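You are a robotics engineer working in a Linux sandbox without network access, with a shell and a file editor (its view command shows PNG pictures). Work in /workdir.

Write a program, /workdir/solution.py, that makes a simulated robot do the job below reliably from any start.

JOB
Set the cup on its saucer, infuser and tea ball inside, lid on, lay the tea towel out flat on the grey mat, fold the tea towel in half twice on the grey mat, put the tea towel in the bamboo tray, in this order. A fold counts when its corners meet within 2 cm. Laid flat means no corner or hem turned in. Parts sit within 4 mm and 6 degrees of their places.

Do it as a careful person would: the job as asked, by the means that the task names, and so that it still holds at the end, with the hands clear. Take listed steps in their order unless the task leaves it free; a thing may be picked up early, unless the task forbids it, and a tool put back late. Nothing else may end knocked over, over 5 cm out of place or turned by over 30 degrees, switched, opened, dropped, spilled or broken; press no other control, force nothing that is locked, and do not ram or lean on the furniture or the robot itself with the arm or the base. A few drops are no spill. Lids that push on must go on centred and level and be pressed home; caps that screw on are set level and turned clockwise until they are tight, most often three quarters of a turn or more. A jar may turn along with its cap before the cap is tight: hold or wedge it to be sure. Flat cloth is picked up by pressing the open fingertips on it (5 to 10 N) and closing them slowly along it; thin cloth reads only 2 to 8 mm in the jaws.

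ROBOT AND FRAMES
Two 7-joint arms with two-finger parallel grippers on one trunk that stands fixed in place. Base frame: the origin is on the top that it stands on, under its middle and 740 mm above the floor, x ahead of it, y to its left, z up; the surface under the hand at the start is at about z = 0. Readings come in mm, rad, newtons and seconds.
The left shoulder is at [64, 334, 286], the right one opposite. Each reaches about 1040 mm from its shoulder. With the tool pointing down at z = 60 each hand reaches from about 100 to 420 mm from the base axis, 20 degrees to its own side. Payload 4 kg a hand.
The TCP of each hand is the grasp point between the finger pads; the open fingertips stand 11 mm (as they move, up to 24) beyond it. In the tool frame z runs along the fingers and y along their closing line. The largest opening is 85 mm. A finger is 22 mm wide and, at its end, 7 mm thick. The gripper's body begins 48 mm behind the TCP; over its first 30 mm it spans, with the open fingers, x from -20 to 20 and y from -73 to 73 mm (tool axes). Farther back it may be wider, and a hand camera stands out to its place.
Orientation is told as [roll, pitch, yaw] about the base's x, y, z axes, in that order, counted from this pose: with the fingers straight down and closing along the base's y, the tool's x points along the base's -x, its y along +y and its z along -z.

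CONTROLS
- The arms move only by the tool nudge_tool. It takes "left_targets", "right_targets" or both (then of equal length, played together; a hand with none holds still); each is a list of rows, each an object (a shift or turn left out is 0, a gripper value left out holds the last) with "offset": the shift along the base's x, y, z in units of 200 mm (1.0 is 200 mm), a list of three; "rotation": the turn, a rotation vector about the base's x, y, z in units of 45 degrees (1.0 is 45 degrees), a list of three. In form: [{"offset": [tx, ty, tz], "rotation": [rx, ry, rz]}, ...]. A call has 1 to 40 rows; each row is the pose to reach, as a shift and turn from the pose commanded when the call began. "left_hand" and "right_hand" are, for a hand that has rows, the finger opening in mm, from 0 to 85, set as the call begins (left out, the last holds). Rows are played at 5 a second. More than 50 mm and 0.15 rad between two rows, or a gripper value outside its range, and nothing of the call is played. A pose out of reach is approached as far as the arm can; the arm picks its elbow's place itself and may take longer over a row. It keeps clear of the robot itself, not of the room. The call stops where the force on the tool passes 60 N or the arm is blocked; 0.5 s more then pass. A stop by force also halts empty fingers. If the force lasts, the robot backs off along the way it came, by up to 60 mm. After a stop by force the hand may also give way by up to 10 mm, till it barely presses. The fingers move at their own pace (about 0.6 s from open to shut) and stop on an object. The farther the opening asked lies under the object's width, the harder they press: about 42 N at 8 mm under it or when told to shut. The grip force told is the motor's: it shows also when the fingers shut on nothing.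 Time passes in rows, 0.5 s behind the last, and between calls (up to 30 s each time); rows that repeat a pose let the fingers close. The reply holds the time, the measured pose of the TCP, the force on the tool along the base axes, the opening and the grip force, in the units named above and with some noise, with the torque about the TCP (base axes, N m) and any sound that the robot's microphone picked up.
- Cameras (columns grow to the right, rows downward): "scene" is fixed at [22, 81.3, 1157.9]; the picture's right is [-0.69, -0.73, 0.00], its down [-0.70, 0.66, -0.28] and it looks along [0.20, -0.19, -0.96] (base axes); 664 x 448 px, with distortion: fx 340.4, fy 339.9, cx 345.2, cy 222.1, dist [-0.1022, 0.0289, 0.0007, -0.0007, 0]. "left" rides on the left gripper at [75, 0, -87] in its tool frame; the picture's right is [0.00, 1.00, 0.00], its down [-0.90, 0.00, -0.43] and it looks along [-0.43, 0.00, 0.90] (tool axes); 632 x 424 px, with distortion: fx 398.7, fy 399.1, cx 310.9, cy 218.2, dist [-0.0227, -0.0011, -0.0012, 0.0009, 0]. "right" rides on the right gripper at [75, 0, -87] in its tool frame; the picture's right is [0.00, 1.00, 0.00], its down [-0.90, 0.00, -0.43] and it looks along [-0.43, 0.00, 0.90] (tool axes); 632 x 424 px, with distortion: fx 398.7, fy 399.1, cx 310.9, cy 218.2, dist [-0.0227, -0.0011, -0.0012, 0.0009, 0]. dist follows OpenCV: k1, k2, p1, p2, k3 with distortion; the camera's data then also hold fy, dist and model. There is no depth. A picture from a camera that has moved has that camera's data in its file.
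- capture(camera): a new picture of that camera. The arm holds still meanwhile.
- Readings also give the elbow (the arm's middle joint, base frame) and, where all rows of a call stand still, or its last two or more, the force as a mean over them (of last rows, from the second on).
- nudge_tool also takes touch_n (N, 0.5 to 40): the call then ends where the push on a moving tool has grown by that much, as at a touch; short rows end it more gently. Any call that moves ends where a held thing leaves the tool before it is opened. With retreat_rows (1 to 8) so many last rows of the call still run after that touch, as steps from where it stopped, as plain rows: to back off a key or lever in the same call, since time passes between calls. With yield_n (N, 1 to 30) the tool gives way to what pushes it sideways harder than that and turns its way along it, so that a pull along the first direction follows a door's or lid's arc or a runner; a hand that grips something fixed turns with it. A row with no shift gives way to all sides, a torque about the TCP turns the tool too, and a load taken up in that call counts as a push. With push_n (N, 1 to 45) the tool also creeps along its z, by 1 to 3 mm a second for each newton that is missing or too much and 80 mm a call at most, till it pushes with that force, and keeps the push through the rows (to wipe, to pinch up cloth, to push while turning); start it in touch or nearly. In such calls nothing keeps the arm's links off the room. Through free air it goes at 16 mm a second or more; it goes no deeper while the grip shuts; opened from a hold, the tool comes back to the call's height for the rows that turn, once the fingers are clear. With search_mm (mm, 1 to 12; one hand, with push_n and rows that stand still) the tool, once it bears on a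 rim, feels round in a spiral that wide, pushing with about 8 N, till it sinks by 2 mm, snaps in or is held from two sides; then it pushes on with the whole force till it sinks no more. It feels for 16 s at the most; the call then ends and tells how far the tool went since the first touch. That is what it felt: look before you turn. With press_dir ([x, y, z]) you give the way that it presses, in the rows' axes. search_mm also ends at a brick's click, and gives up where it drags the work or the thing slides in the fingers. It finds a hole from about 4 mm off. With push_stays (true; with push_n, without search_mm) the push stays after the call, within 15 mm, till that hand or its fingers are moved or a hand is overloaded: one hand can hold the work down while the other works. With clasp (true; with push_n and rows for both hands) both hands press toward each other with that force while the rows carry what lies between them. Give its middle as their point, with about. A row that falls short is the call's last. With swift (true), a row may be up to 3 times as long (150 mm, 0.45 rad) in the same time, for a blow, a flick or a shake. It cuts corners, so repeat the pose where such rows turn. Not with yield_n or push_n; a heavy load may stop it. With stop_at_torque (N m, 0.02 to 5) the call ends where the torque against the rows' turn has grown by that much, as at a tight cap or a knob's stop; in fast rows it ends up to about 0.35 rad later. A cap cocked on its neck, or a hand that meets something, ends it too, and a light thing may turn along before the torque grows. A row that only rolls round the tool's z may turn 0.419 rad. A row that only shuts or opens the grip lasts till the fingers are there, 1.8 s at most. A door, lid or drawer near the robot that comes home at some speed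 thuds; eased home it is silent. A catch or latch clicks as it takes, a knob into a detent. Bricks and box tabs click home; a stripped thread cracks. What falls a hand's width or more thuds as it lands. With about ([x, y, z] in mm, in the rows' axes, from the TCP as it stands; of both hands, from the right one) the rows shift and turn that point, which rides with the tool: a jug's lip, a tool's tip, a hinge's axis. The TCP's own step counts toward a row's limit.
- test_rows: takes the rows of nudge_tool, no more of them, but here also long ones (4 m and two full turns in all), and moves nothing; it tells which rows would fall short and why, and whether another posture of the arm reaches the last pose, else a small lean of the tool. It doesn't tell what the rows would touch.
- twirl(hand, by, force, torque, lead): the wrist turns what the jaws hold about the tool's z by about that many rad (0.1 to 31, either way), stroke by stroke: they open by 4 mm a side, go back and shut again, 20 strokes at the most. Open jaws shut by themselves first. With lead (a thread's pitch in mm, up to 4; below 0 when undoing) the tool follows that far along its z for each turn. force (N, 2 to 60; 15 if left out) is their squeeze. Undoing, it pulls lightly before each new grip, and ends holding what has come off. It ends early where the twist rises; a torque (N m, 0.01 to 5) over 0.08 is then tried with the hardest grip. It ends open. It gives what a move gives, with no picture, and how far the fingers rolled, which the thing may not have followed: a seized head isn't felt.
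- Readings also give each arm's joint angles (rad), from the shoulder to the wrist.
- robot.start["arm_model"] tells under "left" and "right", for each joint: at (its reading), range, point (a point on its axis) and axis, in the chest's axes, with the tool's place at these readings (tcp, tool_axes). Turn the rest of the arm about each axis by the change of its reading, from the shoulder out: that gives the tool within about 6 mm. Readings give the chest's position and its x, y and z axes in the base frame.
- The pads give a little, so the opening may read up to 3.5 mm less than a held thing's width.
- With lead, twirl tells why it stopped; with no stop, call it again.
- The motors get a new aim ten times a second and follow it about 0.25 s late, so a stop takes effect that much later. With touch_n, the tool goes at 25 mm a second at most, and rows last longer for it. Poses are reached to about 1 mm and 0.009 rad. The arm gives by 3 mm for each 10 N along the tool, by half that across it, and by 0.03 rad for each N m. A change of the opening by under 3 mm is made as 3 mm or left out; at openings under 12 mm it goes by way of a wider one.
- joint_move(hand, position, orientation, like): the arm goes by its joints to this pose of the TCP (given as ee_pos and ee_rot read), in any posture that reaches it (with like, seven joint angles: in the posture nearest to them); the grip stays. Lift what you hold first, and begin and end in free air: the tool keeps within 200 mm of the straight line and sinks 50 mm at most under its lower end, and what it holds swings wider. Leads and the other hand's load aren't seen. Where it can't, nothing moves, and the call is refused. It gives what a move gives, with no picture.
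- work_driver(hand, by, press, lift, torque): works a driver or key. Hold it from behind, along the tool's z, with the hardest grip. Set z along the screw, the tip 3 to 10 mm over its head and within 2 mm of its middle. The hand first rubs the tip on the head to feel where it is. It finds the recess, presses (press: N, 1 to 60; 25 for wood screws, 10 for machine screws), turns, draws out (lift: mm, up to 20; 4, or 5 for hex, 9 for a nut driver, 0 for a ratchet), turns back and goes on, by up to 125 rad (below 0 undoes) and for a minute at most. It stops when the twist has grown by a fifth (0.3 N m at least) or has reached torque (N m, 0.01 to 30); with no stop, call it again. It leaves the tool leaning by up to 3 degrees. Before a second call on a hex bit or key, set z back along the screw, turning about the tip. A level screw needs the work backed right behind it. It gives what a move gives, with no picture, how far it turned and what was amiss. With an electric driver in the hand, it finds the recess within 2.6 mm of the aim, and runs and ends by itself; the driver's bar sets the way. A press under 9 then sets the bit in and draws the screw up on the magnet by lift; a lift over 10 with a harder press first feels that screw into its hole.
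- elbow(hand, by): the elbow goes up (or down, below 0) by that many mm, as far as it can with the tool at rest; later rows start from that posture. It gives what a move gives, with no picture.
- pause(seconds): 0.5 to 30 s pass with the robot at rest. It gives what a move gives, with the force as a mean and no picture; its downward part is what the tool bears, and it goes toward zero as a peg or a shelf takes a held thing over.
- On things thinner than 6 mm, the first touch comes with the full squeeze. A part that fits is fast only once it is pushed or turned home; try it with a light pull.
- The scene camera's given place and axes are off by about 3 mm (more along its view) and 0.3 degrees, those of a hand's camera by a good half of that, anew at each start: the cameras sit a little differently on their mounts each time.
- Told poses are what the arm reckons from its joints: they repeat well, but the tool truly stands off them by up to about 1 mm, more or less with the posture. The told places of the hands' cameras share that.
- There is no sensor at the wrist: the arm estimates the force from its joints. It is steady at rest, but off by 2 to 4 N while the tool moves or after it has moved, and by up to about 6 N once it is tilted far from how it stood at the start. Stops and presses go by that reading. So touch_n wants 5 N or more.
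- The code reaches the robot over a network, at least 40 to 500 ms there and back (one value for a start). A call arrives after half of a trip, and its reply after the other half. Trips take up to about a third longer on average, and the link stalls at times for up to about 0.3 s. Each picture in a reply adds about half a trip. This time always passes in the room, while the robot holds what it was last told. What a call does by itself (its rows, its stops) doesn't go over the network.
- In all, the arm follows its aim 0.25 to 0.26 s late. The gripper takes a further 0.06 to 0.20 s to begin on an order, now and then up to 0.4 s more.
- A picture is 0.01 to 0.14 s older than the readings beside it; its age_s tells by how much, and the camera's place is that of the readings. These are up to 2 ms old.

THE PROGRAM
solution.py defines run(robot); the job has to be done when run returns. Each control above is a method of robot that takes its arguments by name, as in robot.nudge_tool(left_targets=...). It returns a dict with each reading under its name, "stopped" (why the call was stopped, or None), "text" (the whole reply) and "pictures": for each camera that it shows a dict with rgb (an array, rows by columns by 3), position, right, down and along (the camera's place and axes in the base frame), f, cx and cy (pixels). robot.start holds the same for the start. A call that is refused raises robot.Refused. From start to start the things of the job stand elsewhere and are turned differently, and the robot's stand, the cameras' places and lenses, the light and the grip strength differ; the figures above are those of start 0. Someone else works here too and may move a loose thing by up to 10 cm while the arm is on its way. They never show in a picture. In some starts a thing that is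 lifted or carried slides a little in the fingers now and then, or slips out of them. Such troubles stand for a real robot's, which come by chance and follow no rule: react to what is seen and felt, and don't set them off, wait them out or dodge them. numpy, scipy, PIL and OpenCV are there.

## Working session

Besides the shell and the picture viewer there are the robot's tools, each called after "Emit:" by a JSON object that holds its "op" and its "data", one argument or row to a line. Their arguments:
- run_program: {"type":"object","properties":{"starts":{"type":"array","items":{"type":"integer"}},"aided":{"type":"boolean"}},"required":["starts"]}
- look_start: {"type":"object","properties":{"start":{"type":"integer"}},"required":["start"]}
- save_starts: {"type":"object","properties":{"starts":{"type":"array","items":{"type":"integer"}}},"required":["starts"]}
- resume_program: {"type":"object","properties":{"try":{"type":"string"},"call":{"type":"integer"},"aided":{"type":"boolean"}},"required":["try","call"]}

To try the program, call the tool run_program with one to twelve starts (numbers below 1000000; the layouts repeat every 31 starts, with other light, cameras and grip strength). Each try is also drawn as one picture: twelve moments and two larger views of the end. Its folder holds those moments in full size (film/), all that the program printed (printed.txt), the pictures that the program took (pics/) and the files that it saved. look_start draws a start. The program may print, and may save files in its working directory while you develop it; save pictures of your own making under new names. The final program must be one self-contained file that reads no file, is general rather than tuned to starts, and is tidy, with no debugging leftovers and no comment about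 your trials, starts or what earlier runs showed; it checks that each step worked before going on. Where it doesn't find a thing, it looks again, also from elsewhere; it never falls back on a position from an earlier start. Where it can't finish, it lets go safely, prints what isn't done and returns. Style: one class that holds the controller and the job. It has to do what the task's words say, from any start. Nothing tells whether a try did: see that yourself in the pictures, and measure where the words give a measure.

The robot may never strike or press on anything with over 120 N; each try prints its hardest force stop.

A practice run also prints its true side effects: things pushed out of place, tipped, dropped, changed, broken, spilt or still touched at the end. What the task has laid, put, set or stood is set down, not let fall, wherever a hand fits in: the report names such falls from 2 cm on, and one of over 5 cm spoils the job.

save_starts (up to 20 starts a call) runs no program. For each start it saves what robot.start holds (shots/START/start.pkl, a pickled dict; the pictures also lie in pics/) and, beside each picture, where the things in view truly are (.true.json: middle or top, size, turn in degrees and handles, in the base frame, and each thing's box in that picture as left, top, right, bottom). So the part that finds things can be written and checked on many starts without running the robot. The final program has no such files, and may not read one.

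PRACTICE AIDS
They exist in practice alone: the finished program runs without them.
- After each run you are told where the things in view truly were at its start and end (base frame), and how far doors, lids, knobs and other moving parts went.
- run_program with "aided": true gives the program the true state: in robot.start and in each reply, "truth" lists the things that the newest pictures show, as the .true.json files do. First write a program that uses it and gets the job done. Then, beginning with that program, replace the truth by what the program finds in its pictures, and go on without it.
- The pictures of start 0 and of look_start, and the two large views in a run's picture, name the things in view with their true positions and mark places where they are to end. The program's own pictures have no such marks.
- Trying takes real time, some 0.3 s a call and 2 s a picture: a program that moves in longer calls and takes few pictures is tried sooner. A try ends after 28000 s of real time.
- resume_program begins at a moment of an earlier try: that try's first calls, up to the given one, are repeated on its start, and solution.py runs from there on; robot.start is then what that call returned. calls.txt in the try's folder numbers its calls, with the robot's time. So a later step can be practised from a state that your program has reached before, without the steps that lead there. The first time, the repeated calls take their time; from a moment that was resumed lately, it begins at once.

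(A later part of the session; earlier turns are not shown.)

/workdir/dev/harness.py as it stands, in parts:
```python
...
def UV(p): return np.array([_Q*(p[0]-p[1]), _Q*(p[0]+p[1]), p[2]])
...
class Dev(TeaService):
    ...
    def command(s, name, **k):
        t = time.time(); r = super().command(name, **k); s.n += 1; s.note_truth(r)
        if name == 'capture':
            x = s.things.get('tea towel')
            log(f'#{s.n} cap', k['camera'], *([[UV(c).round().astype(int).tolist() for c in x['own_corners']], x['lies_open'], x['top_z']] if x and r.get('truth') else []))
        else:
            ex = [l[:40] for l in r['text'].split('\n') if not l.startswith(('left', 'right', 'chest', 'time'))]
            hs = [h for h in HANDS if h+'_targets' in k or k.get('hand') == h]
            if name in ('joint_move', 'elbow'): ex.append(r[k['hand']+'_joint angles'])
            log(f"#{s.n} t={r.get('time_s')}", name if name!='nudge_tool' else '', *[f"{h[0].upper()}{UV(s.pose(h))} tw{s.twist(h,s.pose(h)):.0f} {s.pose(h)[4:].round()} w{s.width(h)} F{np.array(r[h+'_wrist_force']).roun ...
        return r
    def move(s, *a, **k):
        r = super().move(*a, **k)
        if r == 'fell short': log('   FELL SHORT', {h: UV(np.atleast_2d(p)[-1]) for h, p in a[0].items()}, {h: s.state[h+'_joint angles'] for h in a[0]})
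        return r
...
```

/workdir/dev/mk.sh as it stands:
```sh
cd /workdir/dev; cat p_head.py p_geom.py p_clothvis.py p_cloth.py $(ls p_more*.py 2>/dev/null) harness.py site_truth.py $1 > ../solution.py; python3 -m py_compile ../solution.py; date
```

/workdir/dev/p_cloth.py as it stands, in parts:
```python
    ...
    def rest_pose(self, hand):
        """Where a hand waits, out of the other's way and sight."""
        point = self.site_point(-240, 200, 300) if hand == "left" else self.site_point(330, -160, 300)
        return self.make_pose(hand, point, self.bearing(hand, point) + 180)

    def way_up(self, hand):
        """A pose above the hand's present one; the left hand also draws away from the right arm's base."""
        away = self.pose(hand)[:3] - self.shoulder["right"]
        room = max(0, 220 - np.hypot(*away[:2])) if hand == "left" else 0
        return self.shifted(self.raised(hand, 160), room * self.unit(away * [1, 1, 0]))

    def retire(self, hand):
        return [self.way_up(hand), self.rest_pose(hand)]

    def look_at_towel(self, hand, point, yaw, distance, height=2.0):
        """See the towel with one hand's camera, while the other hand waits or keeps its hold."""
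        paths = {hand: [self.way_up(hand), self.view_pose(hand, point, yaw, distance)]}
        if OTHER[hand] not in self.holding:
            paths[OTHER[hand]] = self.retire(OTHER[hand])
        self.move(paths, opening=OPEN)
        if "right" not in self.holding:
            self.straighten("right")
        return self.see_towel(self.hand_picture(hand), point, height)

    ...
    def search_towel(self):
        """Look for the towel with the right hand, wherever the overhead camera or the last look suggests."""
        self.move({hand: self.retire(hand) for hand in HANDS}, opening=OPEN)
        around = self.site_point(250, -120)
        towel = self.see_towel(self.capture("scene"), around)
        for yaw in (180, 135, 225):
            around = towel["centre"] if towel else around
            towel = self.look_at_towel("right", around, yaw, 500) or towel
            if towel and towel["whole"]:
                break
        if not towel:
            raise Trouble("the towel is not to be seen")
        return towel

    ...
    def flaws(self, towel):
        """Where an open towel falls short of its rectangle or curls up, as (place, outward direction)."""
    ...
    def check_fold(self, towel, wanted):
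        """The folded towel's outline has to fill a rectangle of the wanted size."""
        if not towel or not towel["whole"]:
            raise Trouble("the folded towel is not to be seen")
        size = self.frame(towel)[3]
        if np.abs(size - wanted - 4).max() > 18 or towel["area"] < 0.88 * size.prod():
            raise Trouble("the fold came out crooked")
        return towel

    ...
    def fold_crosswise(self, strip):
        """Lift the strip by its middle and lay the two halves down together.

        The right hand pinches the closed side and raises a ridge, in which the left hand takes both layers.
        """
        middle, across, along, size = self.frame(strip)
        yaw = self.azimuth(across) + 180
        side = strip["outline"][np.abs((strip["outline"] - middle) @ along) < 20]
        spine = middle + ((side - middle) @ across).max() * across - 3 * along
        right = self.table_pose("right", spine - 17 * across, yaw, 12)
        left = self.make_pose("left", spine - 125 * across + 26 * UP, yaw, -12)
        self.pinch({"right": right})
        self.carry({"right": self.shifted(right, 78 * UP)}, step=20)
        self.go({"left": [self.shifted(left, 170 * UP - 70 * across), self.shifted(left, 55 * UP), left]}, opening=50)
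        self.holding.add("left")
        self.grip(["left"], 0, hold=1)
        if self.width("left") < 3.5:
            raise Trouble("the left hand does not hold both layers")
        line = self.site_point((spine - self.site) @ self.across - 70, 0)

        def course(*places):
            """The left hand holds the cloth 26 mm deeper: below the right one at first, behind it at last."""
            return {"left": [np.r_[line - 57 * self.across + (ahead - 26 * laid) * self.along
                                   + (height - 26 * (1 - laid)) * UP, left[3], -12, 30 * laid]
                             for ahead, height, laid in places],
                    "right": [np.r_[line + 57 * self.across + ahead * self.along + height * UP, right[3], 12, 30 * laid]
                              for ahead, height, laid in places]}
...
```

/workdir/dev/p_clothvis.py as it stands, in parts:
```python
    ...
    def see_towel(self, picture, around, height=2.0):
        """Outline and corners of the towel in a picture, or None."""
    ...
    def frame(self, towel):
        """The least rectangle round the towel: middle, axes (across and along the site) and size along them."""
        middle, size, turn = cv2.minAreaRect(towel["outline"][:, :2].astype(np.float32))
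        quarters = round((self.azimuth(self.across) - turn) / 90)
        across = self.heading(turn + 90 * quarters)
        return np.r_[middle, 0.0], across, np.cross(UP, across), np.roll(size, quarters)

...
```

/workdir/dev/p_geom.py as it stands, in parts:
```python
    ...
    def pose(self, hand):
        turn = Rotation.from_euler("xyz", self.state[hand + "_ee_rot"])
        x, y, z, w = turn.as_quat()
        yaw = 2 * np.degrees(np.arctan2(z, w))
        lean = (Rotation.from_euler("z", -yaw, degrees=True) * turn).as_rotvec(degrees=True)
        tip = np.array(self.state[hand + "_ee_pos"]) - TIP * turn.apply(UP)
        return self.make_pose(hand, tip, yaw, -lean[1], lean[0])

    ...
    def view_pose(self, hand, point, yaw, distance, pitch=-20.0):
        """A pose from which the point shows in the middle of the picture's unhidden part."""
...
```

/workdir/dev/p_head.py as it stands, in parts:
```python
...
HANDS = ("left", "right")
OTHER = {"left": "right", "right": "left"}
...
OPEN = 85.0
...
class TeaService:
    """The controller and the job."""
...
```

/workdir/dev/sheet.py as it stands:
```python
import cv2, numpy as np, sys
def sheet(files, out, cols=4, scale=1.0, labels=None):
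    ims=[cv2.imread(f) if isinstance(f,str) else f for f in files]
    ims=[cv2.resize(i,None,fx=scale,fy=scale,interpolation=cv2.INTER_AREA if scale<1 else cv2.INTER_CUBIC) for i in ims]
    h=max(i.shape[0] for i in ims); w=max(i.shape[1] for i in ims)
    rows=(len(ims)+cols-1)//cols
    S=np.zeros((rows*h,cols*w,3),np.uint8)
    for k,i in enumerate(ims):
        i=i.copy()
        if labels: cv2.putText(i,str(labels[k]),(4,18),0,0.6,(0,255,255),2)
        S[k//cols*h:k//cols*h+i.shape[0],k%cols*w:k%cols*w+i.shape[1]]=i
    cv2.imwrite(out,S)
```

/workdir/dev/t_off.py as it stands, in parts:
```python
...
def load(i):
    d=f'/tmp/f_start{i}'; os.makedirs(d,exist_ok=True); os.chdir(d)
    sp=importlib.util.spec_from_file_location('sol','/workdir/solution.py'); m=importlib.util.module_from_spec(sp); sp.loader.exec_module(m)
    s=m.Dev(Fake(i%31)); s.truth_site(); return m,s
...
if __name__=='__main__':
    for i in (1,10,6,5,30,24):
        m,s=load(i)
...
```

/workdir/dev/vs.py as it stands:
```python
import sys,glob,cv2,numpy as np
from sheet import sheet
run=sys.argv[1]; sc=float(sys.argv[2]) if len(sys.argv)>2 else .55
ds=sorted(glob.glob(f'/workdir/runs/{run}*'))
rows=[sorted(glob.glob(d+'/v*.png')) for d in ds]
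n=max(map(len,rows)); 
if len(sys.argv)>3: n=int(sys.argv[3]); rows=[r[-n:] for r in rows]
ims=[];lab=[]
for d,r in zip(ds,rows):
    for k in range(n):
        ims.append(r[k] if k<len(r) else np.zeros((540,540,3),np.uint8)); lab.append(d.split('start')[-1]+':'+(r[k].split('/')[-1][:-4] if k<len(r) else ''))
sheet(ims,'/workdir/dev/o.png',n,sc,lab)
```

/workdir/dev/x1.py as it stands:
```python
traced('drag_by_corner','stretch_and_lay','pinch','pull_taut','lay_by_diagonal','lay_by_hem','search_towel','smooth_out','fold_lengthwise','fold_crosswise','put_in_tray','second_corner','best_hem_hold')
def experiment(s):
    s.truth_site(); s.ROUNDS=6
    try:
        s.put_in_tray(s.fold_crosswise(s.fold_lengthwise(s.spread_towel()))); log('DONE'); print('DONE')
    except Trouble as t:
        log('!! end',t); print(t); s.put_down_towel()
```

```bash
cd /workdir/dev; ls ../runs/053_start1/v*; python3 - <<'P'
from t_off import *
m,s=load(1)
for f in sorted(glob.glob('/workdir/runs/053_start1/v*.pkl')):
    D=pickle.load(open(f,'rb')); t=m.TeaService.see_towel(s,D['picture'],D['around']); print(t['area'],[(m.UV(p['point']),p['score']) for p in t['tips']],s.frame(t),s.flaws(t))
P
```

```text
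../runs/053_start1/v01_2.pkl
../runs/053_start1/v01_2.png
../runs/053_start1/v02_18.pkl
../runs/053_start1/v02_18.png
../runs/053_start1/v03_20.pkl
../runs/053_start1/v03_20.png
../runs/053_start1/v04_22.pkl
../runs/053_start1/v04_22.png
../runs/053_start1/v05_24.pkl
../runs/053_start1/v05_24.png
../runs/053_start1/v06_26.pkl
../runs/053_start1/v06_26.png
103346.5 [(array([539.3, 279.7,   0. ]), np.float64(0.8222777206889851)), (array([246.1, 277.5,   0. ]), np.float64(0.9615218150223569)), (array([240.9, -78.3,   0. ]), np.float64(0.771643346266597)), (array([535.3, -75.7,   0. ]), np.float64(0.8338382788491879))] (array([ 347.5, -203.9,    0. ]), array([ 0.7, -0.7,  0. ]), array([ 0.7,  0.7, -0. ]), array([298.4, 359.2])) []
16329.0 [(array([239.1, -66. ,   0. ]), np.float64(0.6713753468869369))] (array([ 220.9, -192.3,    0. ]), array([ 0.7, -0.7,  0. ]), array([ 0.7,  0.7, -0. ]), array([105.3, 178.9])) [(array([ 120. , -216.4,    0. ]), array([-1.,  0.,  0.])), (array([248.8, -92.3,   0. ]), array([ 0.,  1., -0.])), (array([ 285.4, -130.3,    0. ]), array([0.7, 0.7, 0. ])), (array([ 303.6, -149.2,    0. ]), array([0.7, 0.7, 0. ])), (array([ 193. , -292.3,    0. ]), array([-0., -1.,  0.])), (array([ 321.9, -168.2,    0. ]), array([ 1., -0.,  0.]))]
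95087.0 [(array([516.4, -81. ,   0. ]), np.float64(0.1886774671793857)), (array([537. , -13.7,   0. ]), np.float64(0.06010571698072037)), (array([539.6, 278.6,   0. ]), np.float64(0.8441231494843277)), (array([360.8, 283.6,   0. ]), np.float64(0.1874400685351778)), (array([246.1, 168.8,   0. ]), 0.0), (array([243.9, -72. ,   0. ]), np.float64(0.6232666360358452))] (array([ 351.1, -206.3,    0. ]), array([ 0.7, -0.7,  0. ]), array([ 0.7,  0.7, -0. ]), array([296.7, 361.7])) [(array([ 118.2, -228.2,    0. ]), array([-1.,  0.,  0.])), (array([310.9, -37.3,   0. ]), array([-0.7,  0.7, -0. ])), (array([375.2,  26.4,   0. ]), array([ 0.,  1., -0.])), (array([427.4, -26.3,   0. ]), array([0.7, 0.7, 0. ])), (array([ 327. , -438.9,    0. ]), array([-0., -1.,  0.]))]
105056.5 [(array([240.8, 284.9,   0. ]), np.float64(0.8779485242029411)), (array([241.2, -72.3,   0. ]), np.float64(0.9103563551680122)), (array([540. , -77.9,   0. ]), np.float64(0.9401026775325964))] (array([ 349.1, -203.7,    0. ]), array([ 0.7, -0.7,  0. ]), array([ 0.7,  0.7, -0. ]), array([299.5, 364.9])) [(array([ 584. , -180.6,    0. ]), array([1., 0., 0.]))]
104639.5 [(array([538. , 277.6,   0. ]), np.float64(0.8214830618337939)), (array([539.7, -79.8,   0. ]), np.float64(0.9264883073287954))] (array([ 346.8, -205.4,    0. ]), array([ 0.7, -0.7,  0. ]), array([ 0.7,  0.7, -0. ]), array([299.1, 364.2])) [(array([ 112.3, -228.4,    0. ]), array([-1., -0.,  0.])), (array([369.8,  29.1,   0. ]), array([-0.,  1., -0.]))]
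105036.5 [(array([538.3, 281.8,   0. ]), np.float64(0.8228104127851662)), (array([240. , 287.1,   0. ]), np.float64(0.8929249821567552)), (array([241.1, -70. ,   0. ]), np.float64(0.9051552933737881)), (array([540.3, -76.1,   0. ]), np.float64(0.9383506796009846))] (array([ 350.1, -202. ,    0. ]), array([ 0.7, -0.7,  0. ]), array([ 0.7,  0.7, -0. ]), array([299.5, 365.1])) []
```

```bash
cd /workdir/dev; sed -n '14,32p' ../runs/053_start1/log.txt | cut -c1-190;  python3 vs.py 053 0.5
```

```text
#12 t=172.1  L[257.9 -36.3   4.5] tw214 [ 0. -0.] w36.5 F[0 0 0] R[521.1 -36.    5. ] tw147 [ 0. -0.] w36.5 F[ 1 -2 -1] E[467. -83. 645.]
#13 t=173.4  L[257.5 -36.6  54.8] tw214 [-0.  0.] w36.5 F[-1  0 -1] R[520.9 -36.2  54.5] tw147 [-0. -0.] w36.5 F[ 1  0 -2] E[ 417. -114.  675.]
#14 cap scene [[233, 288, 1], [530, 291, 4], [537, -61, 11], [246, -58, 16]] 0.98 16.0
#15 t=175.1  L[258.6   3.8   3. ] tw211 [0. 0.] w0.0 F[-2  0  0] R[520.6   4.3   3.5] tw141 [0. 0.] w0.0 F[1 0 0] E[460. -55. 639.]
#16 t=177.8  L[256.9 -66.6  44.4] tw217 [ 0. -0.] w0.0 F[1 0 0] R[520.6 -66.4  45. ] tw153 [-0.  0.] w0.0 F[ 0  0 -2] E[ 430. -130.  673.]
#17 t=179.3  L[258.  -67.  101.2] tw217 [-0.  1.] w84.8 F[ 0 -1  1] R[522.1 -66.   99. ] tw153 [-1.  0.] w85.1 F[1 0 0] E[ 372. -160.  694.] the right upper arm leant on something,  stops so
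#18 cap left [[240, 284, 1], [536, 279, 4], [537, -74, 4], [243, -66, 12]] 0.99 12.0
   seen 2 whole False area 0.151 [([239, -66], 0.67)]
#19 t=181.0  L[257.2 -67.2  99.5] tw217 [-0.  0.] w84.8 F[-1  0  1] R[521.5 -66.   98.3] tw153 [-0.  0.] w85.1 F[0 0 1] E[ 373. -160.  694.] stops so far: 2 stopped in row 1 (left hand): the
#20 cap scene [[240, 284, 1], [536, 279, 4], [537, -74, 4], [243, -66, 12]] 0.99 12.0
   seen 3 whole True area 0.880 [([540, 279], 0.84), ([244, -72], 0.62)]
#21 t=184.9  R[390.7  79.1 369.2] tw158 [-20.  -0.] w85.1 F[0 0 0] E[ 180. -289.  684.] stops so far: 2
#22 cap right [[240, 284, 1], [536, 279, 4], [537, -74, 4], [243, -66, 12]] 0.99 12.0
   seen 4 whole False area 0.973 [([241, 285], 0.88), ([241, -72], 0.91), ([540, -78], 0.94)]
#23 t=188.3  R[372.1 103.7 370.6] tw108 [-20.   0.] w85.1 F[ 1  0 -1] E[ 257. -210.  706.] stops so far: 2
#24 cap right [[240, 284, 1], [536, 279, 4], [537, -74, 4], [243, -66, 12]] 0.99 12.0
   seen 5 whole False area 0.969 [([538, 278], 0.82), ([540, -80], 0.93)]
#25 t=192.3  R[392.   82.4 369.7] tw203 [-20.   0.] w85.1 F[2 0 0] E[ 220. -295.  690.] stops so far: 2
#26 cap right [[240, 284, 1], [536, 279, 4], [537, -74, 4], [243, -66, 12]] 0.99 12.0
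```

View /workdir/dev/o.png

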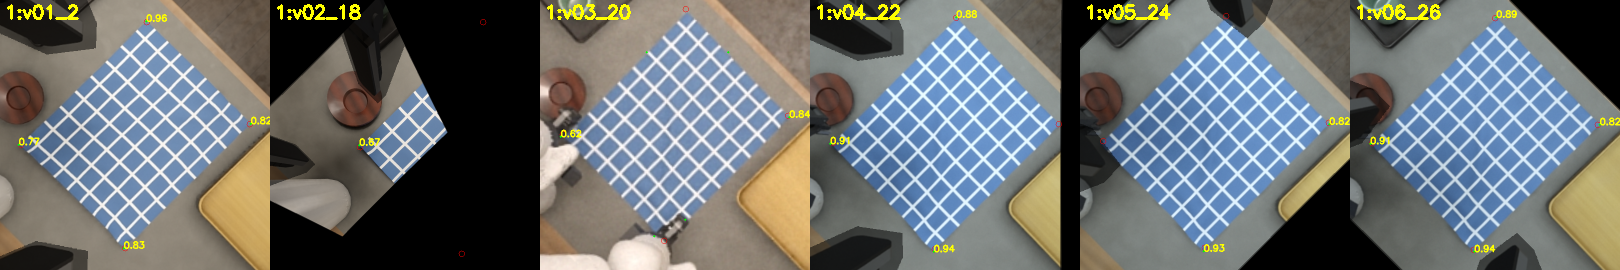

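```bash
cd /workdir; grep -h "^#1[79] \|^#21" runs/053_start1/log.txt; grep -l "leant" runs/*/log.txt; grep -h "leant" runs/*/log.txt | cut -c1-260 | head; ls runs/053_start1/film; cat runs/053_start1/printed.txt | tail -3
```

```text
#17 t=179.3  L[258.  -67.  101.2] tw217 [-0.  1.] w84.8 F[ 0 -1  1] R[522.1 -66.   99. ] tw153 [-1.  0.] w85.1 F[1 0 0] E[ 372. -160.  694.] the right upper arm leant on something,  stops so far: 1 stopped in row 3 (left hand): the arm wa
#19 t=181.0  L[257.2 -67.2  99.5] tw217 [-0.  0.] w84.8 F[-1  0  1] R[521.5 -66.   98.3] tw153 [-0.  0.] w85.1 F[0 0 1] E[ 373. -160.  694.] stops so far: 2 stopped in row 1 (left hand): the arm wa
#21 t=184.9  R[390.7  79.1 369.2] tw158 [-20.  -0.] w85.1 F[0 0 0] E[ 180. -289.  684.] stops so far: 2
runs/053_start1/log.txt
#17 t=179.3  L[258.  -67.  101.2] tw217 [-0.  1.] w84.8 F[ 0 -1  1] R[522.1 -66.   99. ] tw153 [-1.  0.] w85.1 F[1 0 0] E[ 372. -160.  694.] the right upper arm leant on something,  stops so far: 1 stopped in row 3 (left hand): the arm wa
00_146s.png
01_147s.png
02_155s.png
03_155s.png
04_164s.png
05_164s.png
06_170s.png
07_174s.png
08_181s.png
09_181s.png
10_192s.png
11_193s.png
None [[233, 288, 1], [529, 291, 4], [540, -35, 6], [247, -36, 4]]
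[[233, 288, 1], [530, 291, 4], [537, -61, 11], [246, -58, 16]]
[[240, 284, 1], [536, 279, 4], [537, -74, 4], [243, -66, 12]] 0.99 12.0 area 0.973 [0.82, 0.89, 0.91, 0.94]
```

```bash
cd /workdir/dev; python3 - <<'P'
c=open('p_cloth.py').read()
c=c.replace('''        paths = {hand: [self.way_up(hand), self.view_pose(hand, point, yaw, distance)]}
        if OTHER[hand] not in self.holding:
            paths[OTHER[hand]] = self.retire(OTHER[hand])
        self.move(paths, opening=OPEN)
''','''        goals = {hand: self.view_pose(hand, point, yaw, distance)}
        if OTHER[hand] not in self.holding:
            goals[OTHER[hand]] = self.rest_pose(OTHER[hand])
        if min(self.pose(free)[2] for free in goals) < 150:
            self.move({free: self.way_up(free) for free in goals})
        self.move(goals, opening=OPEN)
''').replace("self.move({hand: self.retire(hand) for hand in HANDS}, opening=OPEN)","self.move({hand: self.retire(hand) for hand in HANDS})")
open('p_cloth.py','w').write(c)
P
sed -i 's/053_start1\/v02/053_start1\/v06/; s/for i in (1,10,6,5,30,24)/for i in ()/' t_off.py; sed -i 's/ex = \[l\[:40\]/ex = [l[:90]/' harness.py; bash mk.sh x1.py; python3 t_off.py; sed -n '/FOLDS/,$p' /tmp/f_start1/log.txt | cut -c1-150 | sed 's/F\[0 0 0\]//g; s/E\[.*//'
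```

```text
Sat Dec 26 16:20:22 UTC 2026
True
FOLDS
>> fold_lengthwise
>> pinch
#1 t=7.2  L[386.1 270.4  12. ] tw271 [-0.  0.] w4.5  R[387.7 -59.   15.9] tw220 [21.  0.] w4.5  
#2 t=9.0  L[386.1 270.4 -10. ] tw271 [-0.  0.] w4.5 
#3 t=10.2  L[386.1 270.4 -10. ] tw271 [-0.  0.] w4.5 
#4 t=12.0  R[387.7 -59.   -6.1] tw220 [21.  0.] w4.5  
#5 t=13.2  R[387.7 -59.   -6.1] tw220 [21.  0.] w4.5  
#6 t=17.0  L[280.1 270.3 151. ] tw271 [-0.  0.] w4.5  R[281.7 -59.1 151. ] tw183 [21.  0.] w4.5  
#7 t=20.2  L[471.1 270.5   7. ] tw271 [-0.  0.] w4.5  R[472.7 -59.    7. ] tw236 [21.  0.] w4.5  
#8 t=21.2  L[471.1 270.5   7. ] tw271 [-0.  0.] w4.5  R[472.7 -59.    7. ] tw236 [21.  0.] w4.5  
#9 t=22.4  L[471.1 270.5  67. ] tw271 [-0.  0.] w4.5  R[472.7 -37.5  63. ] tw232 [21.  0.] w4.5  
   fold size [150.2 365.8] fill 0.944 at [411.5  97.7   0. ] az -46.2
>> fold_crosswise
>> pinch
#10 t=25.8  L[156.4 328.4 300. ] tw180 [-0.  0.] w4.5 
#11 t=29.6  R[464.8  93.5  14.3] tw122 [12. -0.] w4.5  
#12 t=31.4  R[464.8  93.5  -7.7] tw122 [12.  0.] w4.5  
#13 t=32.6  R[464.8  93.5  -7.7] tw122 [12.  0.] w4.5  
#14 t=34.4  R[464.8  93.5  80.3] tw122 [12.  0.] w4.5  
#15 t=37.6  L[356.8  95.8  26. ] tw197 [-12.   0.] w4.5 
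#16 t=38.8  L[356.8  95.8  26. ] tw197 [-12.   0.] w4.5 
#17 t=42.2  L[354.8 -51.6 156. ] tw210 [-12.   0.] w4.5  R[468.8 -51.6 182. ] tw143 [12.  0.] w4.5  
#18 t=47.6  L[354.8 262.4  11. ] tw180 [-12.  30.] w4.5  R[468.8 288.4  11. ] tw111 [12. 30.] w4.5  
#19 t=48.6  L[354.8 262.4  11. ] tw180 [-12.  30.] w4.5  R[468.8 288.4  11. ] tw111 [12. 30.] w4.5  
#20 t=49.8  L[343.5 292.5  61.7] tw177 [-12.  30.] w4.5  R[481.3 318.   61.7] tw111 [10. 26.] w4.5  
   fold size [160.7 187.1] fill 0.890 at [418.3 198.7   0. ] az -43.1
>> put_in_tray
>> pinch 40
#21 t=52.4  L[156.4 328.4 300. ] tw180 [-0.  0.] w4.5 
#22 t=54.6  R[409.9 279.8  12. ] tw108 [0. 0.] w4.5  
#23 t=56.4  R[409.9 279.8 -10. ] tw108 [-0.  0.] w4.5  
#24 t=57.6  R[409.9 279.8 -10. ] tw108 [-0.  0.] w4.5  
#25 t=63.0  R[684.2 -18.4 215. ] tw156 [-0.  0.] w4.5  
#26 t=68.2  R[689.3 276.5  14. ] tw131 [-0.  0.] w4.5  
#27 t=69.2  R[689.3 276.5  14. ] tw131 [-0.  0.] w4.5  
#28 t=70.4  R[689.3 276.5  74. ] tw131 [-0.  0.] w4.5  
   fold size [159.4 181.3] fill 0.904 at [686.6 214.5   0. ] az -43.9
```

```bash
cd /workdir/dev; sed -i 's/spine - 17 \* across, yaw, 12/spine - 8 * across, yaw, 12/; s/spine - 125 \* across + 26/spine - 116 * across + 26/; s/@ self.across - 70, 0)/@ self.across - 62, 0)/; s/towel\["area"\] < 0.88 \* size.prod()/towel["area"] < 0.84 * size.prod()/' p_cloth.py; bash mk.sh x1.py; python3 t_off.py; tail -1 /tmp/f_start1/log.txt
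```

```text
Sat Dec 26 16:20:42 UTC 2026
True
   fold size [159.4 181.3] fill 0.904 at [686.6 214.5   0. ] az -43.9
```

Emit:
{"op": "run_program", "data": {
  "starts": [1,2,4,5,6,7,9,10,12,17,24,30],
  "aided": true
}}

```text
start 1: the program ran to its end; ended at 317 s after 132 calls; force stops 0; side effects: none; picture: runs/055_start1/film.png
truly, at the start (base frame, mm): wooden saucer middle [117.0, -133.0, 8.0], turned -60.0 degrees; tall tea cup middle [160.0, 39.0, 39.0], turned 42.0 degrees; tea infuser middle [99.0, 108.0, 29.0], turned 42.0 degrees; tea ball middle [170.0, 171.0, 16.0], turned 42.0 degrees; tea cup lid middle [231.0, 103.0, 19.0], turned 42.0 degrees; tea towel middle [531.0, -667.0, 18.0], its own corners [[549.0, -780.0, 1.0], [497.0, -696.0, 3.0], [507.0, -511.0, 1.0], [498.0, -713.0, 6.0]], 20% lying open; grey mat top [300.0, -223.0, 0.0], turned 135.0 degrees; towel basket top [629.0, -344.0, 4.0], turned 134.0 degrees; bamboo tray middle [629.0, -344.0, 14.0], turned 134.0 degrees
truly, at the end (base frame, mm): wooden saucer middle [117.0, -133.0, 8.0], turned -60.0 degrees; tall tea cup middle [160.0, 39.0, 39.0], turned 42.0 degrees; tea infuser middle [99.0, 108.0, 29.0], turned 42.0 degrees; tea ball middle [170.0, 171.0, 16.0], turned 42.0 degrees; tea cup lid middle [231.0, 103.0, 19.0], turned 42.0 degrees; tea towel middle [341.0, -270.0, 2.0], its own corners [[117.0, -312.0, 13.0], [347.0, -497.0, 10.0], [569.0, -227.0, 1.0], [341.0, -45.0, 1.0]], 98% lying open; grey mat top [300.0, -223.0, 0.0], turned 135.0 degrees; towel basket top [629.0, -344.0, 4.0], turned 134.0 degrees; bamboo tray middle [629.0, -344.0, 14.0], turned 134.0 degrees
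the towel does not lie flat

start 2: the program ran to its end; ended at 318 s after 112 calls; force stops 0; side effects: none; picture: runs/055_start2/film.png
truly, at the start (base frame, mm): wooden saucer middle [89.0, -151.0, 8.0], turned -84.0 degrees; tall tea cup middle [197.0, 22.0, 39.0], turned 53.0 degrees; tea infuser middle [124.0, 77.0, 29.0], turned 53.0 degrees; tea ball middle [182.0, 153.0, 16.0], turned 53.0 degrees; tea cup lid middle [255.0, 97.0, 19.0], turned 53.0 degrees; tea towel middle [506.0, -640.0, 26.0], its own corners [[569.0, -730.0, 1.0], [549.0, -663.0, 1.0], [432.0, -497.0, 1.0], [510.0, -682.0, 46.0]], 17% lying open; grey mat top [300.0, -223.0, 0.0], turned 135.0 degrees; towel basket top [617.0, -324.0, 4.0], turned 136.0 degrees; bamboo tray middle [617.0, -324.0, 14.0], turned 136.0 degrees
truly, at the end (base frame, mm): wooden saucer middle [89.0, -151.0, 8.0], turned -84.0 degrees; tall tea cup middle [197.0, 22.0, 39.0], turned 53.0 degrees; tea infuser middle [124.0, 77.0, 29.0], turned 53.0 degrees; tea ball middle [182.0, 153.0, 16.0], turned 53.0 degrees; tea cup lid middle [255.0, 97.0, 19.0], turned 53.0 degrees; tea towel middle [333.0, -250.0, 2.0], its own corners [[112.0, -292.0, 15.0], [347.0, -473.0, 15.0], [558.0, -203.0, 1.0], [328.0, -24.0, 3.0]], 97% lying open; grey mat top [300.0, -223.0, 0.0], turned 135.0 degrees; towel basket top [617.0, -324.0, 4.0], turned 136.0 degrees; bamboo tray middle [617.0, -324.0, 14.0], turned 136.0 degrees
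the towel does not lie flat

start 4: the program ran to its end; ended at 232 s after 99 calls; force stops 0; side effects: none; picture: runs/055_start4/film.png
truly, at the start (base frame, mm): wooden saucer middle [97.0, -142.0, 8.0], turned 165.0 degrees; tall tea cup middle [191.0, 7.0, 39.0], turned 44.0 degrees; tea infuser middle [127.0, 74.0, 29.0], turned 44.0 degrees; tea ball middle [196.0, 139.0, 16.0], turned 44.0 degrees; tea cup lid middle [260.0, 73.0, 19.0], turned 44.0 degrees; tea towel middle [512.0, -586.0, 18.0], its own corners [[546.0, -692.0, 4.0], [526.0, -596.0, 1.0], [499.0, -438.0, 1.0], [518.0, -614.0, 33.0]], 21% lying open; grey mat top [300.0, -223.0, 0.0], turned 135.0 degrees; towel basket top [612.0, -324.0, 4.0], turned 136.0 degrees; bamboo tray middle [612.0, -324.0, 14.0], turned 136.0 degrees
truly, at the end (base frame, mm): wooden saucer middle [97.0, -142.0, 8.0], turned 165.0 degrees; tall tea cup middle [184.0, 6.0, 39.0], turned 43.0 degrees; tea infuser middle [121.0, 73.0, 29.0], turned 43.0 degrees; tea ball middle [190.0, 138.0, 16.0], turned 43.0 degrees; tea cup lid middle [253.0, 71.0, 19.0], turned 43.0 degrees; tea towel middle [327.0, -211.0, 2.0], its own corners [[369.0, 17.0, 1.0], [545.0, -215.0, 1.0], [286.0, -435.0, 9.0], [128.0, -220.0, 19.0]], 96% lying open; grey mat top [300.0, -223.0, 0.0], turned 135.0 degrees; towel basket top [615.0, -326.0, 4.0], turned 136.0 degrees; bamboo tray middle [615.0, -326.0, 14.0], turned 136.0 degrees
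the towel does not lie flat

start 5: the program ran to its end; ended at 248 s after 107 calls; force stops 0; side effects: none; picture: runs/055_start5/film.png
truly, at the start (base frame, mm): wooden saucer middle [135.0, -119.0, 8.0], turned 115.0 degrees; tall tea cup middle [181.0, 44.0, 39.0], turned 46.0 degrees; tea infuser middle [115.0, 108.0, 29.0], turned 46.0 degrees; tea ball middle [180.0, 176.0, 16.0], turned 46.0 degrees; tea cup lid middle [247.0, 113.0, 19.0], turned 46.0 degrees; tea towel middle [475.0, -642.0, 17.0], its own corners [[579.0, -726.0, 1.0], [470.0, -665.0, 1.0], [389.0, -542.0, 1.0], [386.0, -724.0, 1.0]], 32% lying open; grey mat top [300.0, -223.0, 0.0], turned 135.0 degrees; towel basket top [623.0, -352.0, 4.0], turned 133.0 degrees; bamboo tray middle [623.0, -352.0, 14.0], turned 133.0 degrees
truly, at the end (base frame, mm): wooden saucer middle [135.0, -119.0, 8.0], turned 115.0 degrees; tall tea cup middle [181.0, 44.0, 39.0], turned 46.0 degrees; tea infuser middle [115.0, 108.0, 29.0], turned 46.0 degrees; tea ball middle [180.0, 176.0, 16.0], turned 46.0 degrees; tea cup lid middle [247.0, 113.0, 19.0], turned 46.0 degrees; tea towel middle [411.0, -229.0, 3.0], its own corners [[585.0, -164.0, 17.0], [457.0, -33.0, 17.0], [205.0, -271.0, 2.0], [336.0, -394.0, 15.0]], 68% lying open; grey mat top [300.0, -223.0, 0.0], turned 135.0 degrees; towel basket top [623.0, -352.0, 4.0], turned 133.0 degrees; bamboo tray middle [623.0, -352.0, 14.0], turned 133.0 degrees
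the towel does not lie flat

start 6: the program ran to its end; ended at 236 s after 97 calls; force stops 0; side effects: none; picture: runs/055_start6/film.png
truly, at the start (base frame, mm): wooden saucer middle [67.0, -125.0, 8.0], turned -6.0 degrees; tall tea cup middle [185.0, 30.0, 39.0], turned 49.0 degrees; tea infuser middle [115.0, 90.0, 29.0], turned 49.0 degrees; tea ball middle [178.0, 162.0, 16.0], turned 49.0 degrees; tea cup lid middle [247.0, 101.0, 19.0], turned 49.0 degrees; tea towel middle [524.0, -655.0, 26.0], its own corners [[540.0, -760.0, 10.0], [533.0, -656.0, 1.0], [520.0, -531.0, 1.0], [518.0, -690.0, 40.0]], 18% lying open; grey mat top [300.0, -223.0, 0.0], turned 135.0 degrees; towel basket top [626.0, -335.0, 4.0], turned 133.0 degrees; bamboo tray middle [626.0, -335.0, 14.0], turned 133.0 degrees
truly, at the end (base frame, mm): wooden saucer middle [67.0, -125.0, 8.0], turned -6.0 degrees; tall tea cup middle [185.0, 30.0, 39.0], turned 49.0 degrees; tea infuser middle [115.0, 90.0, 29.0], turned 49.0 degrees; tea ball middle [178.0, 162.0, 16.0], turned 49.0 degrees; tea cup lid middle [247.0, 101.0, 19.0], turned 49.0 degrees; tea towel middle [405.0, -200.0, 5.0], its own corners [[486.0, -33.0, 1.0], [568.0, -149.0, 2.0], [328.0, -385.0, 17.0], [206.0, -232.0, 16.0]], 68% lying open; grey mat top [300.0, -223.0, 0.0], turned 135.0 degrees; towel basket top [626.0, -335.0, 4.0], turned 133.0 degrees; bamboo tray middle [626.0, -335.0, 14.0], turned 133.0 degrees
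the towel does not lie flat

start 7: the program ran to its end; ended at 306 s after 132 calls; force stops 0; side effects: none; picture: runs/055_start7/film.png
truly, at the start (base frame, mm): wooden saucer middle [73.0, -134.0, 8.0], turned -56.0 degrees; tall tea cup middle [213.0, 26.0, 39.0], turned 48.0 degrees; tea infuser middle [145.0, 87.0, 29.0], turned 48.0 degrees; tea ball middle [208.0, 158.0, 16.0], turned 48.0 degrees; tea cup lid middle [276.0, 97.0, 19.0], turned 48.0 degrees; tea towel middle [500.0, -614.0, 22.0], its own corners [[539.0, -705.0, 1.0], [477.0, -616.0, 1.0], [482.0, -472.0, 2.0], [453.0, -681.0, 22.0]], 19% lying open; grey mat top [300.0, -223.0, 0.0], turned 135.0 degrees; towel basket top [606.0, -327.0, 4.0], turned 138.0 degrees; bamboo tray middle [606.0, -327.0, 14.0], turned 138.0 degrees
truly, at the end (base frame, mm): wooden saucer middle [73.0, -134.0, 8.0], turned -56.0 degrees; tall tea cup middle [213.0, 26.0, 39.0], turned 48.0 degrees; tea infuser middle [145.0, 87.0, 29.0], turned 48.0 degrees; tea ball middle [208.0, 158.0, 16.0], turned 48.0 degrees; tea cup lid middle [276.0, 97.0, 19.0], turned 48.0 degrees; tea towel middle [338.0, -189.0, 3.0], its own corners [[294.0, -416.0, 10.0], [122.0, -184.0, 14.0], [386.0, 33.0, 5.0], [523.0, -190.0, 14.0]], 93% lying open; grey mat top [300.0, -223.0, 0.0], turned 135.0 degrees; towel basket top [612.0, -329.0, 4.0], turned 137.0 degrees; bamboo tray middle [612.0, -329.0, 14.0], turned 137.0 degrees
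the towel does not lie flat

start 9: the program ran to its end; ended at 235 s after 104 calls; force stops 0; side effects: none; picture: runs/055_start9/film.png
truly, at the start (base frame, mm): wooden saucer middle [82.0, -120.0, 8.0], turned -179.0 degrees; tall tea cup middle [169.0, 15.0, 39.0], turned 46.0 degrees; tea infuser middle [103.0, 79.0, 29.0], turned 46.0 degrees; tea ball middle [169.0, 147.0, 16.0], turned 46.0 degrees; tea cup lid middle [235.0, 83.0, 19.0], turned 46.0 degrees; tea towel middle [512.0, -631.0, 20.0], its own corners [[523.0, -735.0, 1.0], [479.0, -658.0, 1.0], [503.0, -496.0, 1.0], [514.0, -653.0, 36.0]], 21% lying open; grey mat top [301.0, -223.0, 0.0], turned 135.0 degrees; towel basket top [596.0, -318.0, 4.0], turned 131.0 degrees; black tray middle [168.0, 78.0, 7.0], turned 136.0 degrees; bamboo tray middle [596.0, -318.0, 14.0], turned 131.0 degrees
truly, at the end (base frame, mm): wooden saucer middle [82.0, -120.0, 8.0], turned -179.0 degrees; tall tea cup middle [169.0, 15.0, 39.0], turned 46.0 degrees; tea infuser middle [103.0, 79.0, 29.0], turned 46.0 degrees; tea ball middle [169.0, 147.0, 16.0], turned 46.0 degrees; tea cup lid middle [235.0, 83.0, 19.0], turned 46.0 degrees; tea towel middle [343.0, -170.0, 2.0], its own corners [[112.0, -188.0, 7.0], [319.0, -394.0, 15.0], [574.0, -153.0, 1.0], [368.0, 58.0, 1.0]], 99% lying open; grey mat top [301.0, -223.0, 0.0], turned 135.0 degrees; towel basket top [596.0, -318.0, 4.0], turned 131.0 degrees; bamboo tray middle [596.0, -318.0, 14.0], turned 131.0 degrees
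the towel does not lie flat

start 10: the program ran to its end; ended at 278 s after 119 calls; force stops 2, the hardest at 60 N; side effects: towel basket was pushed out of place; picture: runs/055_start10/film.png
truly, at the start (base frame, mm): wooden saucer middle [89.0, -119.0, 8.0], turned -100.0 degrees; tall tea cup middle [209.0, 31.0, 39.0], turned 59.0 degrees; tea infuser middle [131.0, 78.0, 29.0], turned 59.0 degrees; tea ball middle [179.0, 159.0, 16.0], turned 59.0 degrees; tea cup lid middle [258.0, 112.0, 19.0], turned 59.0 degrees; tea towel middle [581.0, -656.0, 18.0], its own corners [[640.0, -762.0, 1.0], [571.0, -669.0, 1.0], [521.0, -505.0, 1.0], [599.0, -690.0, 46.0]], 21% lying open; grey mat top [301.0, -223.0, 0.0], turned 135.0 degrees; towel basket top [621.0, -338.0, 4.0], turned 136.0 degrees; bamboo tray middle [621.0, -338.0, 14.0], turned 136.0 degrees; black tray middle [194.0, 92.0, 7.0], turned 149.0 degrees
truly, at the end (base frame, mm): wooden saucer middle [89.0, -119.0, 8.0], turned -100.0 degrees; tall tea cup middle [209.0, 31.0, 39.0], turned 59.0 degrees; tea infuser middle [131.0, 78.0, 29.0], turned 59.0 degrees; tea ball middle [179.0, 159.0, 16.0], turned 59.0 degrees; tea cup lid middle [258.0, 112.0, 19.0], turned 59.0 degrees; tea towel middle [339.0, -237.0, 3.0], its own corners [[133.0, -244.0, 37.0], [334.0, -407.0, 18.0], [515.0, -184.0, 6.0], [384.0, -22.0, 1.0]], 76% lying open; grey mat top [301.0, -223.0, 0.0], turned 135.0 degrees; towel basket top [226.0, -528.0, 4.0], turned 30.0 degrees; bamboo tray middle [226.0, -528.0, 14.0], turned 30.0 degrees
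the towel does not lie flat

start 12: the program ran to its end; ended at 314 s after 133 calls; force stops 1, the hardest at 60 N; side effects: towel basket was pushed out of place; picture: runs/055_start12/film.png
truly, at the start (base frame, mm): wooden saucer middle [120.0, -109.0, 8.0], turned 180.0 degrees; tall tea cup middle [193.0, 30.0, 39.0], turned 42.0 degrees; tea infuser middle [131.0, 99.0, 29.0], turned 42.0 degrees; tea ball middle [202.0, 162.0, 16.0], turned 42.0 degrees; tea cup lid middle [264.0, 94.0, 19.0], turned 42.0 degrees; tea towel middle [511.0, -603.0, 18.0], its own corners [[577.0, -720.0, 1.0], [515.0, -625.0, 1.0], [523.0, -476.0, 1.0], [602.0, -557.0, 3.0]], 25% lying open; grey mat top [300.0, -223.0, 0.0], turned 135.0 degrees; towel basket top [615.0, -347.0, 4.0], turned 135.0 degrees; bamboo tray middle [615.0, -347.0, 14.0], turned 135.0 degrees; black tray middle [196.0, 94.0, 7.0], turned 132.0 degrees
truly, at the end (base frame, mm): wooden saucer middle [120.0, -109.0, 8.0], turned 180.0 degrees; tall tea cup middle [193.0, 30.0, 39.0], turned 42.0 degrees; tea infuser middle [131.0, 99.0, 29.0], turned 42.0 degrees; tea ball middle [202.0, 162.0, 16.0], turned 42.0 degrees; tea cup lid middle [264.0, 94.0, 19.0], turned 42.0 degrees; tea towel middle [358.0, -328.0, 19.0], its own corners [[387.0, -286.0, 1.0], [324.0, -120.0, 1.0], [386.0, -300.0, 8.0], [386.0, -517.0, 19.0]], 52% lying open; grey mat top [300.0, -223.0, 0.0], turned 135.0 degrees; towel basket top [459.0, -414.0, 4.0], turned 113.0 degrees; bamboo tray middle [459.0, -414.0, 14.0], turned 113.0 degrees
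the towel does not lie flat

start 17: the program ran to its end; ended at 265 s after 122 calls; force stops 0; side effects: none; picture: runs/055_start17/film.png
truly, at the start (base frame, mm): wooden saucer middle [88.0, -72.0, 8.0], turned 132.0 degrees; tall tea cup middle [209.0, 25.0, 39.0], turned 55.0 degrees; tea infuser middle [134.0, 78.0, 29.0], turned 55.0 degrees; tea ball middle [189.0, 155.0, 16.0], turned 55.0 degrees; tea cup lid middle [264.0, 102.0, 19.0], turned 55.0 degrees; tea towel middle [557.0, -637.0, 18.0], its own corners [[613.0, -737.0, 1.0], [565.0, -647.0, 1.0], [484.0, -496.0, 1.0], [552.0, -665.0, 42.0]], 20% lying open; grey mat top [300.0, -223.0, 0.0], turned 135.0 degrees; towel basket top [612.0, -330.0, 4.0], turned 134.0 degrees; black tray middle [198.0, 87.0, 7.0], turned 145.0 degrees; bamboo tray middle [612.0, -330.0, 14.0], turned 134.0 degrees
truly, at the end (base frame, mm): wooden saucer middle [88.0, -72.0, 8.0], turned 132.0 degrees; tall tea cup middle [209.0, 25.0, 39.0], turned 55.0 degrees; tea infuser middle [134.0, 78.0, 29.0], turned 55.0 degrees; tea ball middle [189.0, 155.0, 16.0], turned 55.0 degrees; tea cup lid middle [264.0, 102.0, 19.0], turned 55.0 degrees; tea towel middle [360.0, -194.0, 3.0], its own corners [[181.0, -260.0, 13.0], [186.0, -263.0, 1.0], [452.0, -27.0, 1.0], [446.0, -28.0, 16.0]], 50% lying open; grey mat top [300.0, -223.0, 0.0], turned 135.0 degrees; towel basket top [612.0, -330.0, 4.0], turned 134.0 degrees; black tray middle [198.0, 87.0, 7.0], turned 145.0 degrees
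the folded towel is not to be seen

start 24: the program ran to its end; ended at 337 s after 128 calls; force stops 0; side effects: none; picture: runs/055_start24/film.png
truly, at the start (base frame, mm): wooden saucer middle [113.0, -56.0, 8.0], turned -45.0 degrees; tall tea cup middle [181.0, 75.0, 39.0], turned 44.0 degrees; tea infuser middle [117.0, 141.0, 29.0], turned 44.0 degrees; tea ball middle [186.0, 207.0, 16.0], turned 44.0 degrees; tea cup lid middle [250.0, 141.0, 19.0], turned 44.0 degrees; tea towel middle [510.0, -554.0, 20.0], its own corners [[589.0, -675.0, 1.0], [496.0, -570.0, 1.0], [466.0, -434.0, 1.0], [534.0, -566.0, 44.0]], 19% lying open; grey mat top [301.0, -152.0, 0.0], turned 135.0 degrees; towel basket top [616.0, -257.0, 4.0], turned 133.0 degrees; black tray middle [182.0, 138.0, 7.0], turned 134.0 degrees; bamboo tray middle [616.0, -257.0, 14.0], turned 133.0 degrees
truly, at the end (base frame, mm): wooden saucer middle [113.0, -56.0, 8.0], turned -45.0 degrees; tall tea cup middle [181.0, 75.0, 39.0], turned 44.0 degrees; tea infuser middle [117.0, 141.0, 29.0], turned 44.0 degrees; tea ball middle [186.0, 207.0, 16.0], turned 44.0 degrees; tea cup lid middle [250.0, 141.0, 19.0], turned 44.0 degrees; tea towel middle [337.0, -150.0, 3.0], its own corners [[561.0, -145.0, 4.0], [364.0, 53.0, 24.0], [126.0, -158.0, 24.0], [338.0, -331.0, 3.0]], 87% lying open; grey mat top [301.0, -152.0, 0.0], turned 135.0 degrees; towel basket top [616.0, -257.0, 4.0], turned 133.0 degrees; bamboo tray middle [616.0, -257.0, 14.0], turned 133.0 degrees
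the towel does not lie flat

start 30: the program ran to its end; ended at 363 s after 145 calls; force stops 0; side effects: none; picture: runs/055_start30/film.png
truly, at the start (base frame, mm): wooden saucer middle [72.0, -138.0, 8.0], turned 92.0 degrees; tall tea cup middle [141.0, 71.0, 39.0], turned 31.0 degrees; tea infuser middle [93.0, 150.0, 29.0], turned 31.0 degrees; tea ball middle [175.0, 199.0, 16.0], turned 31.0 degrees; tea cup lid middle [222.0, 120.0, 19.0], turned 31.0 degrees; tea towel middle [527.0, -610.0, 17.0], its own corners [[578.0, -714.0, 1.0], [507.0, -654.0, 4.0], [507.0, -433.0, 1.0], [470.0, -658.0, 1.0]], 28% lying open; grey mat top [265.0, -187.0, 0.0], turned 135.0 degrees; towel basket top [580.0, -311.0, 4.0], turned 135.0 degrees; bamboo tray middle [580.0, -311.0, 14.0], turned 135.0 degrees
truly, at the end (base frame, mm): wooden saucer middle [68.0, -141.0, 8.0], turned 82.0 degrees; tall tea cup middle [141.0, 71.0, 39.0], turned 31.0 degrees; tea infuser middle [93.0, 150.0, 29.0], turned 31.0 degrees; tea ball middle [175.0, 199.0, 16.0], turned 31.0 degrees; tea cup lid middle [222.0, 120.0, 19.0], turned 31.0 degrees; tea towel middle [302.0, -179.0, 2.0], its own corners [[299.0, -392.0, 1.0], [88.0, -194.0, 7.0], [316.0, 44.0, 6.0], [524.0, -160.0, 15.0]], 92% lying open; grey mat top [265.0, -187.0, 0.0], turned 135.0 degrees; towel basket top [583.0, -313.0, 4.0], turned 134.0 degrees; bamboo tray middle [583.0, -313.0, 14.0], turned 134.0 degrees
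the towel does not lie flat
```

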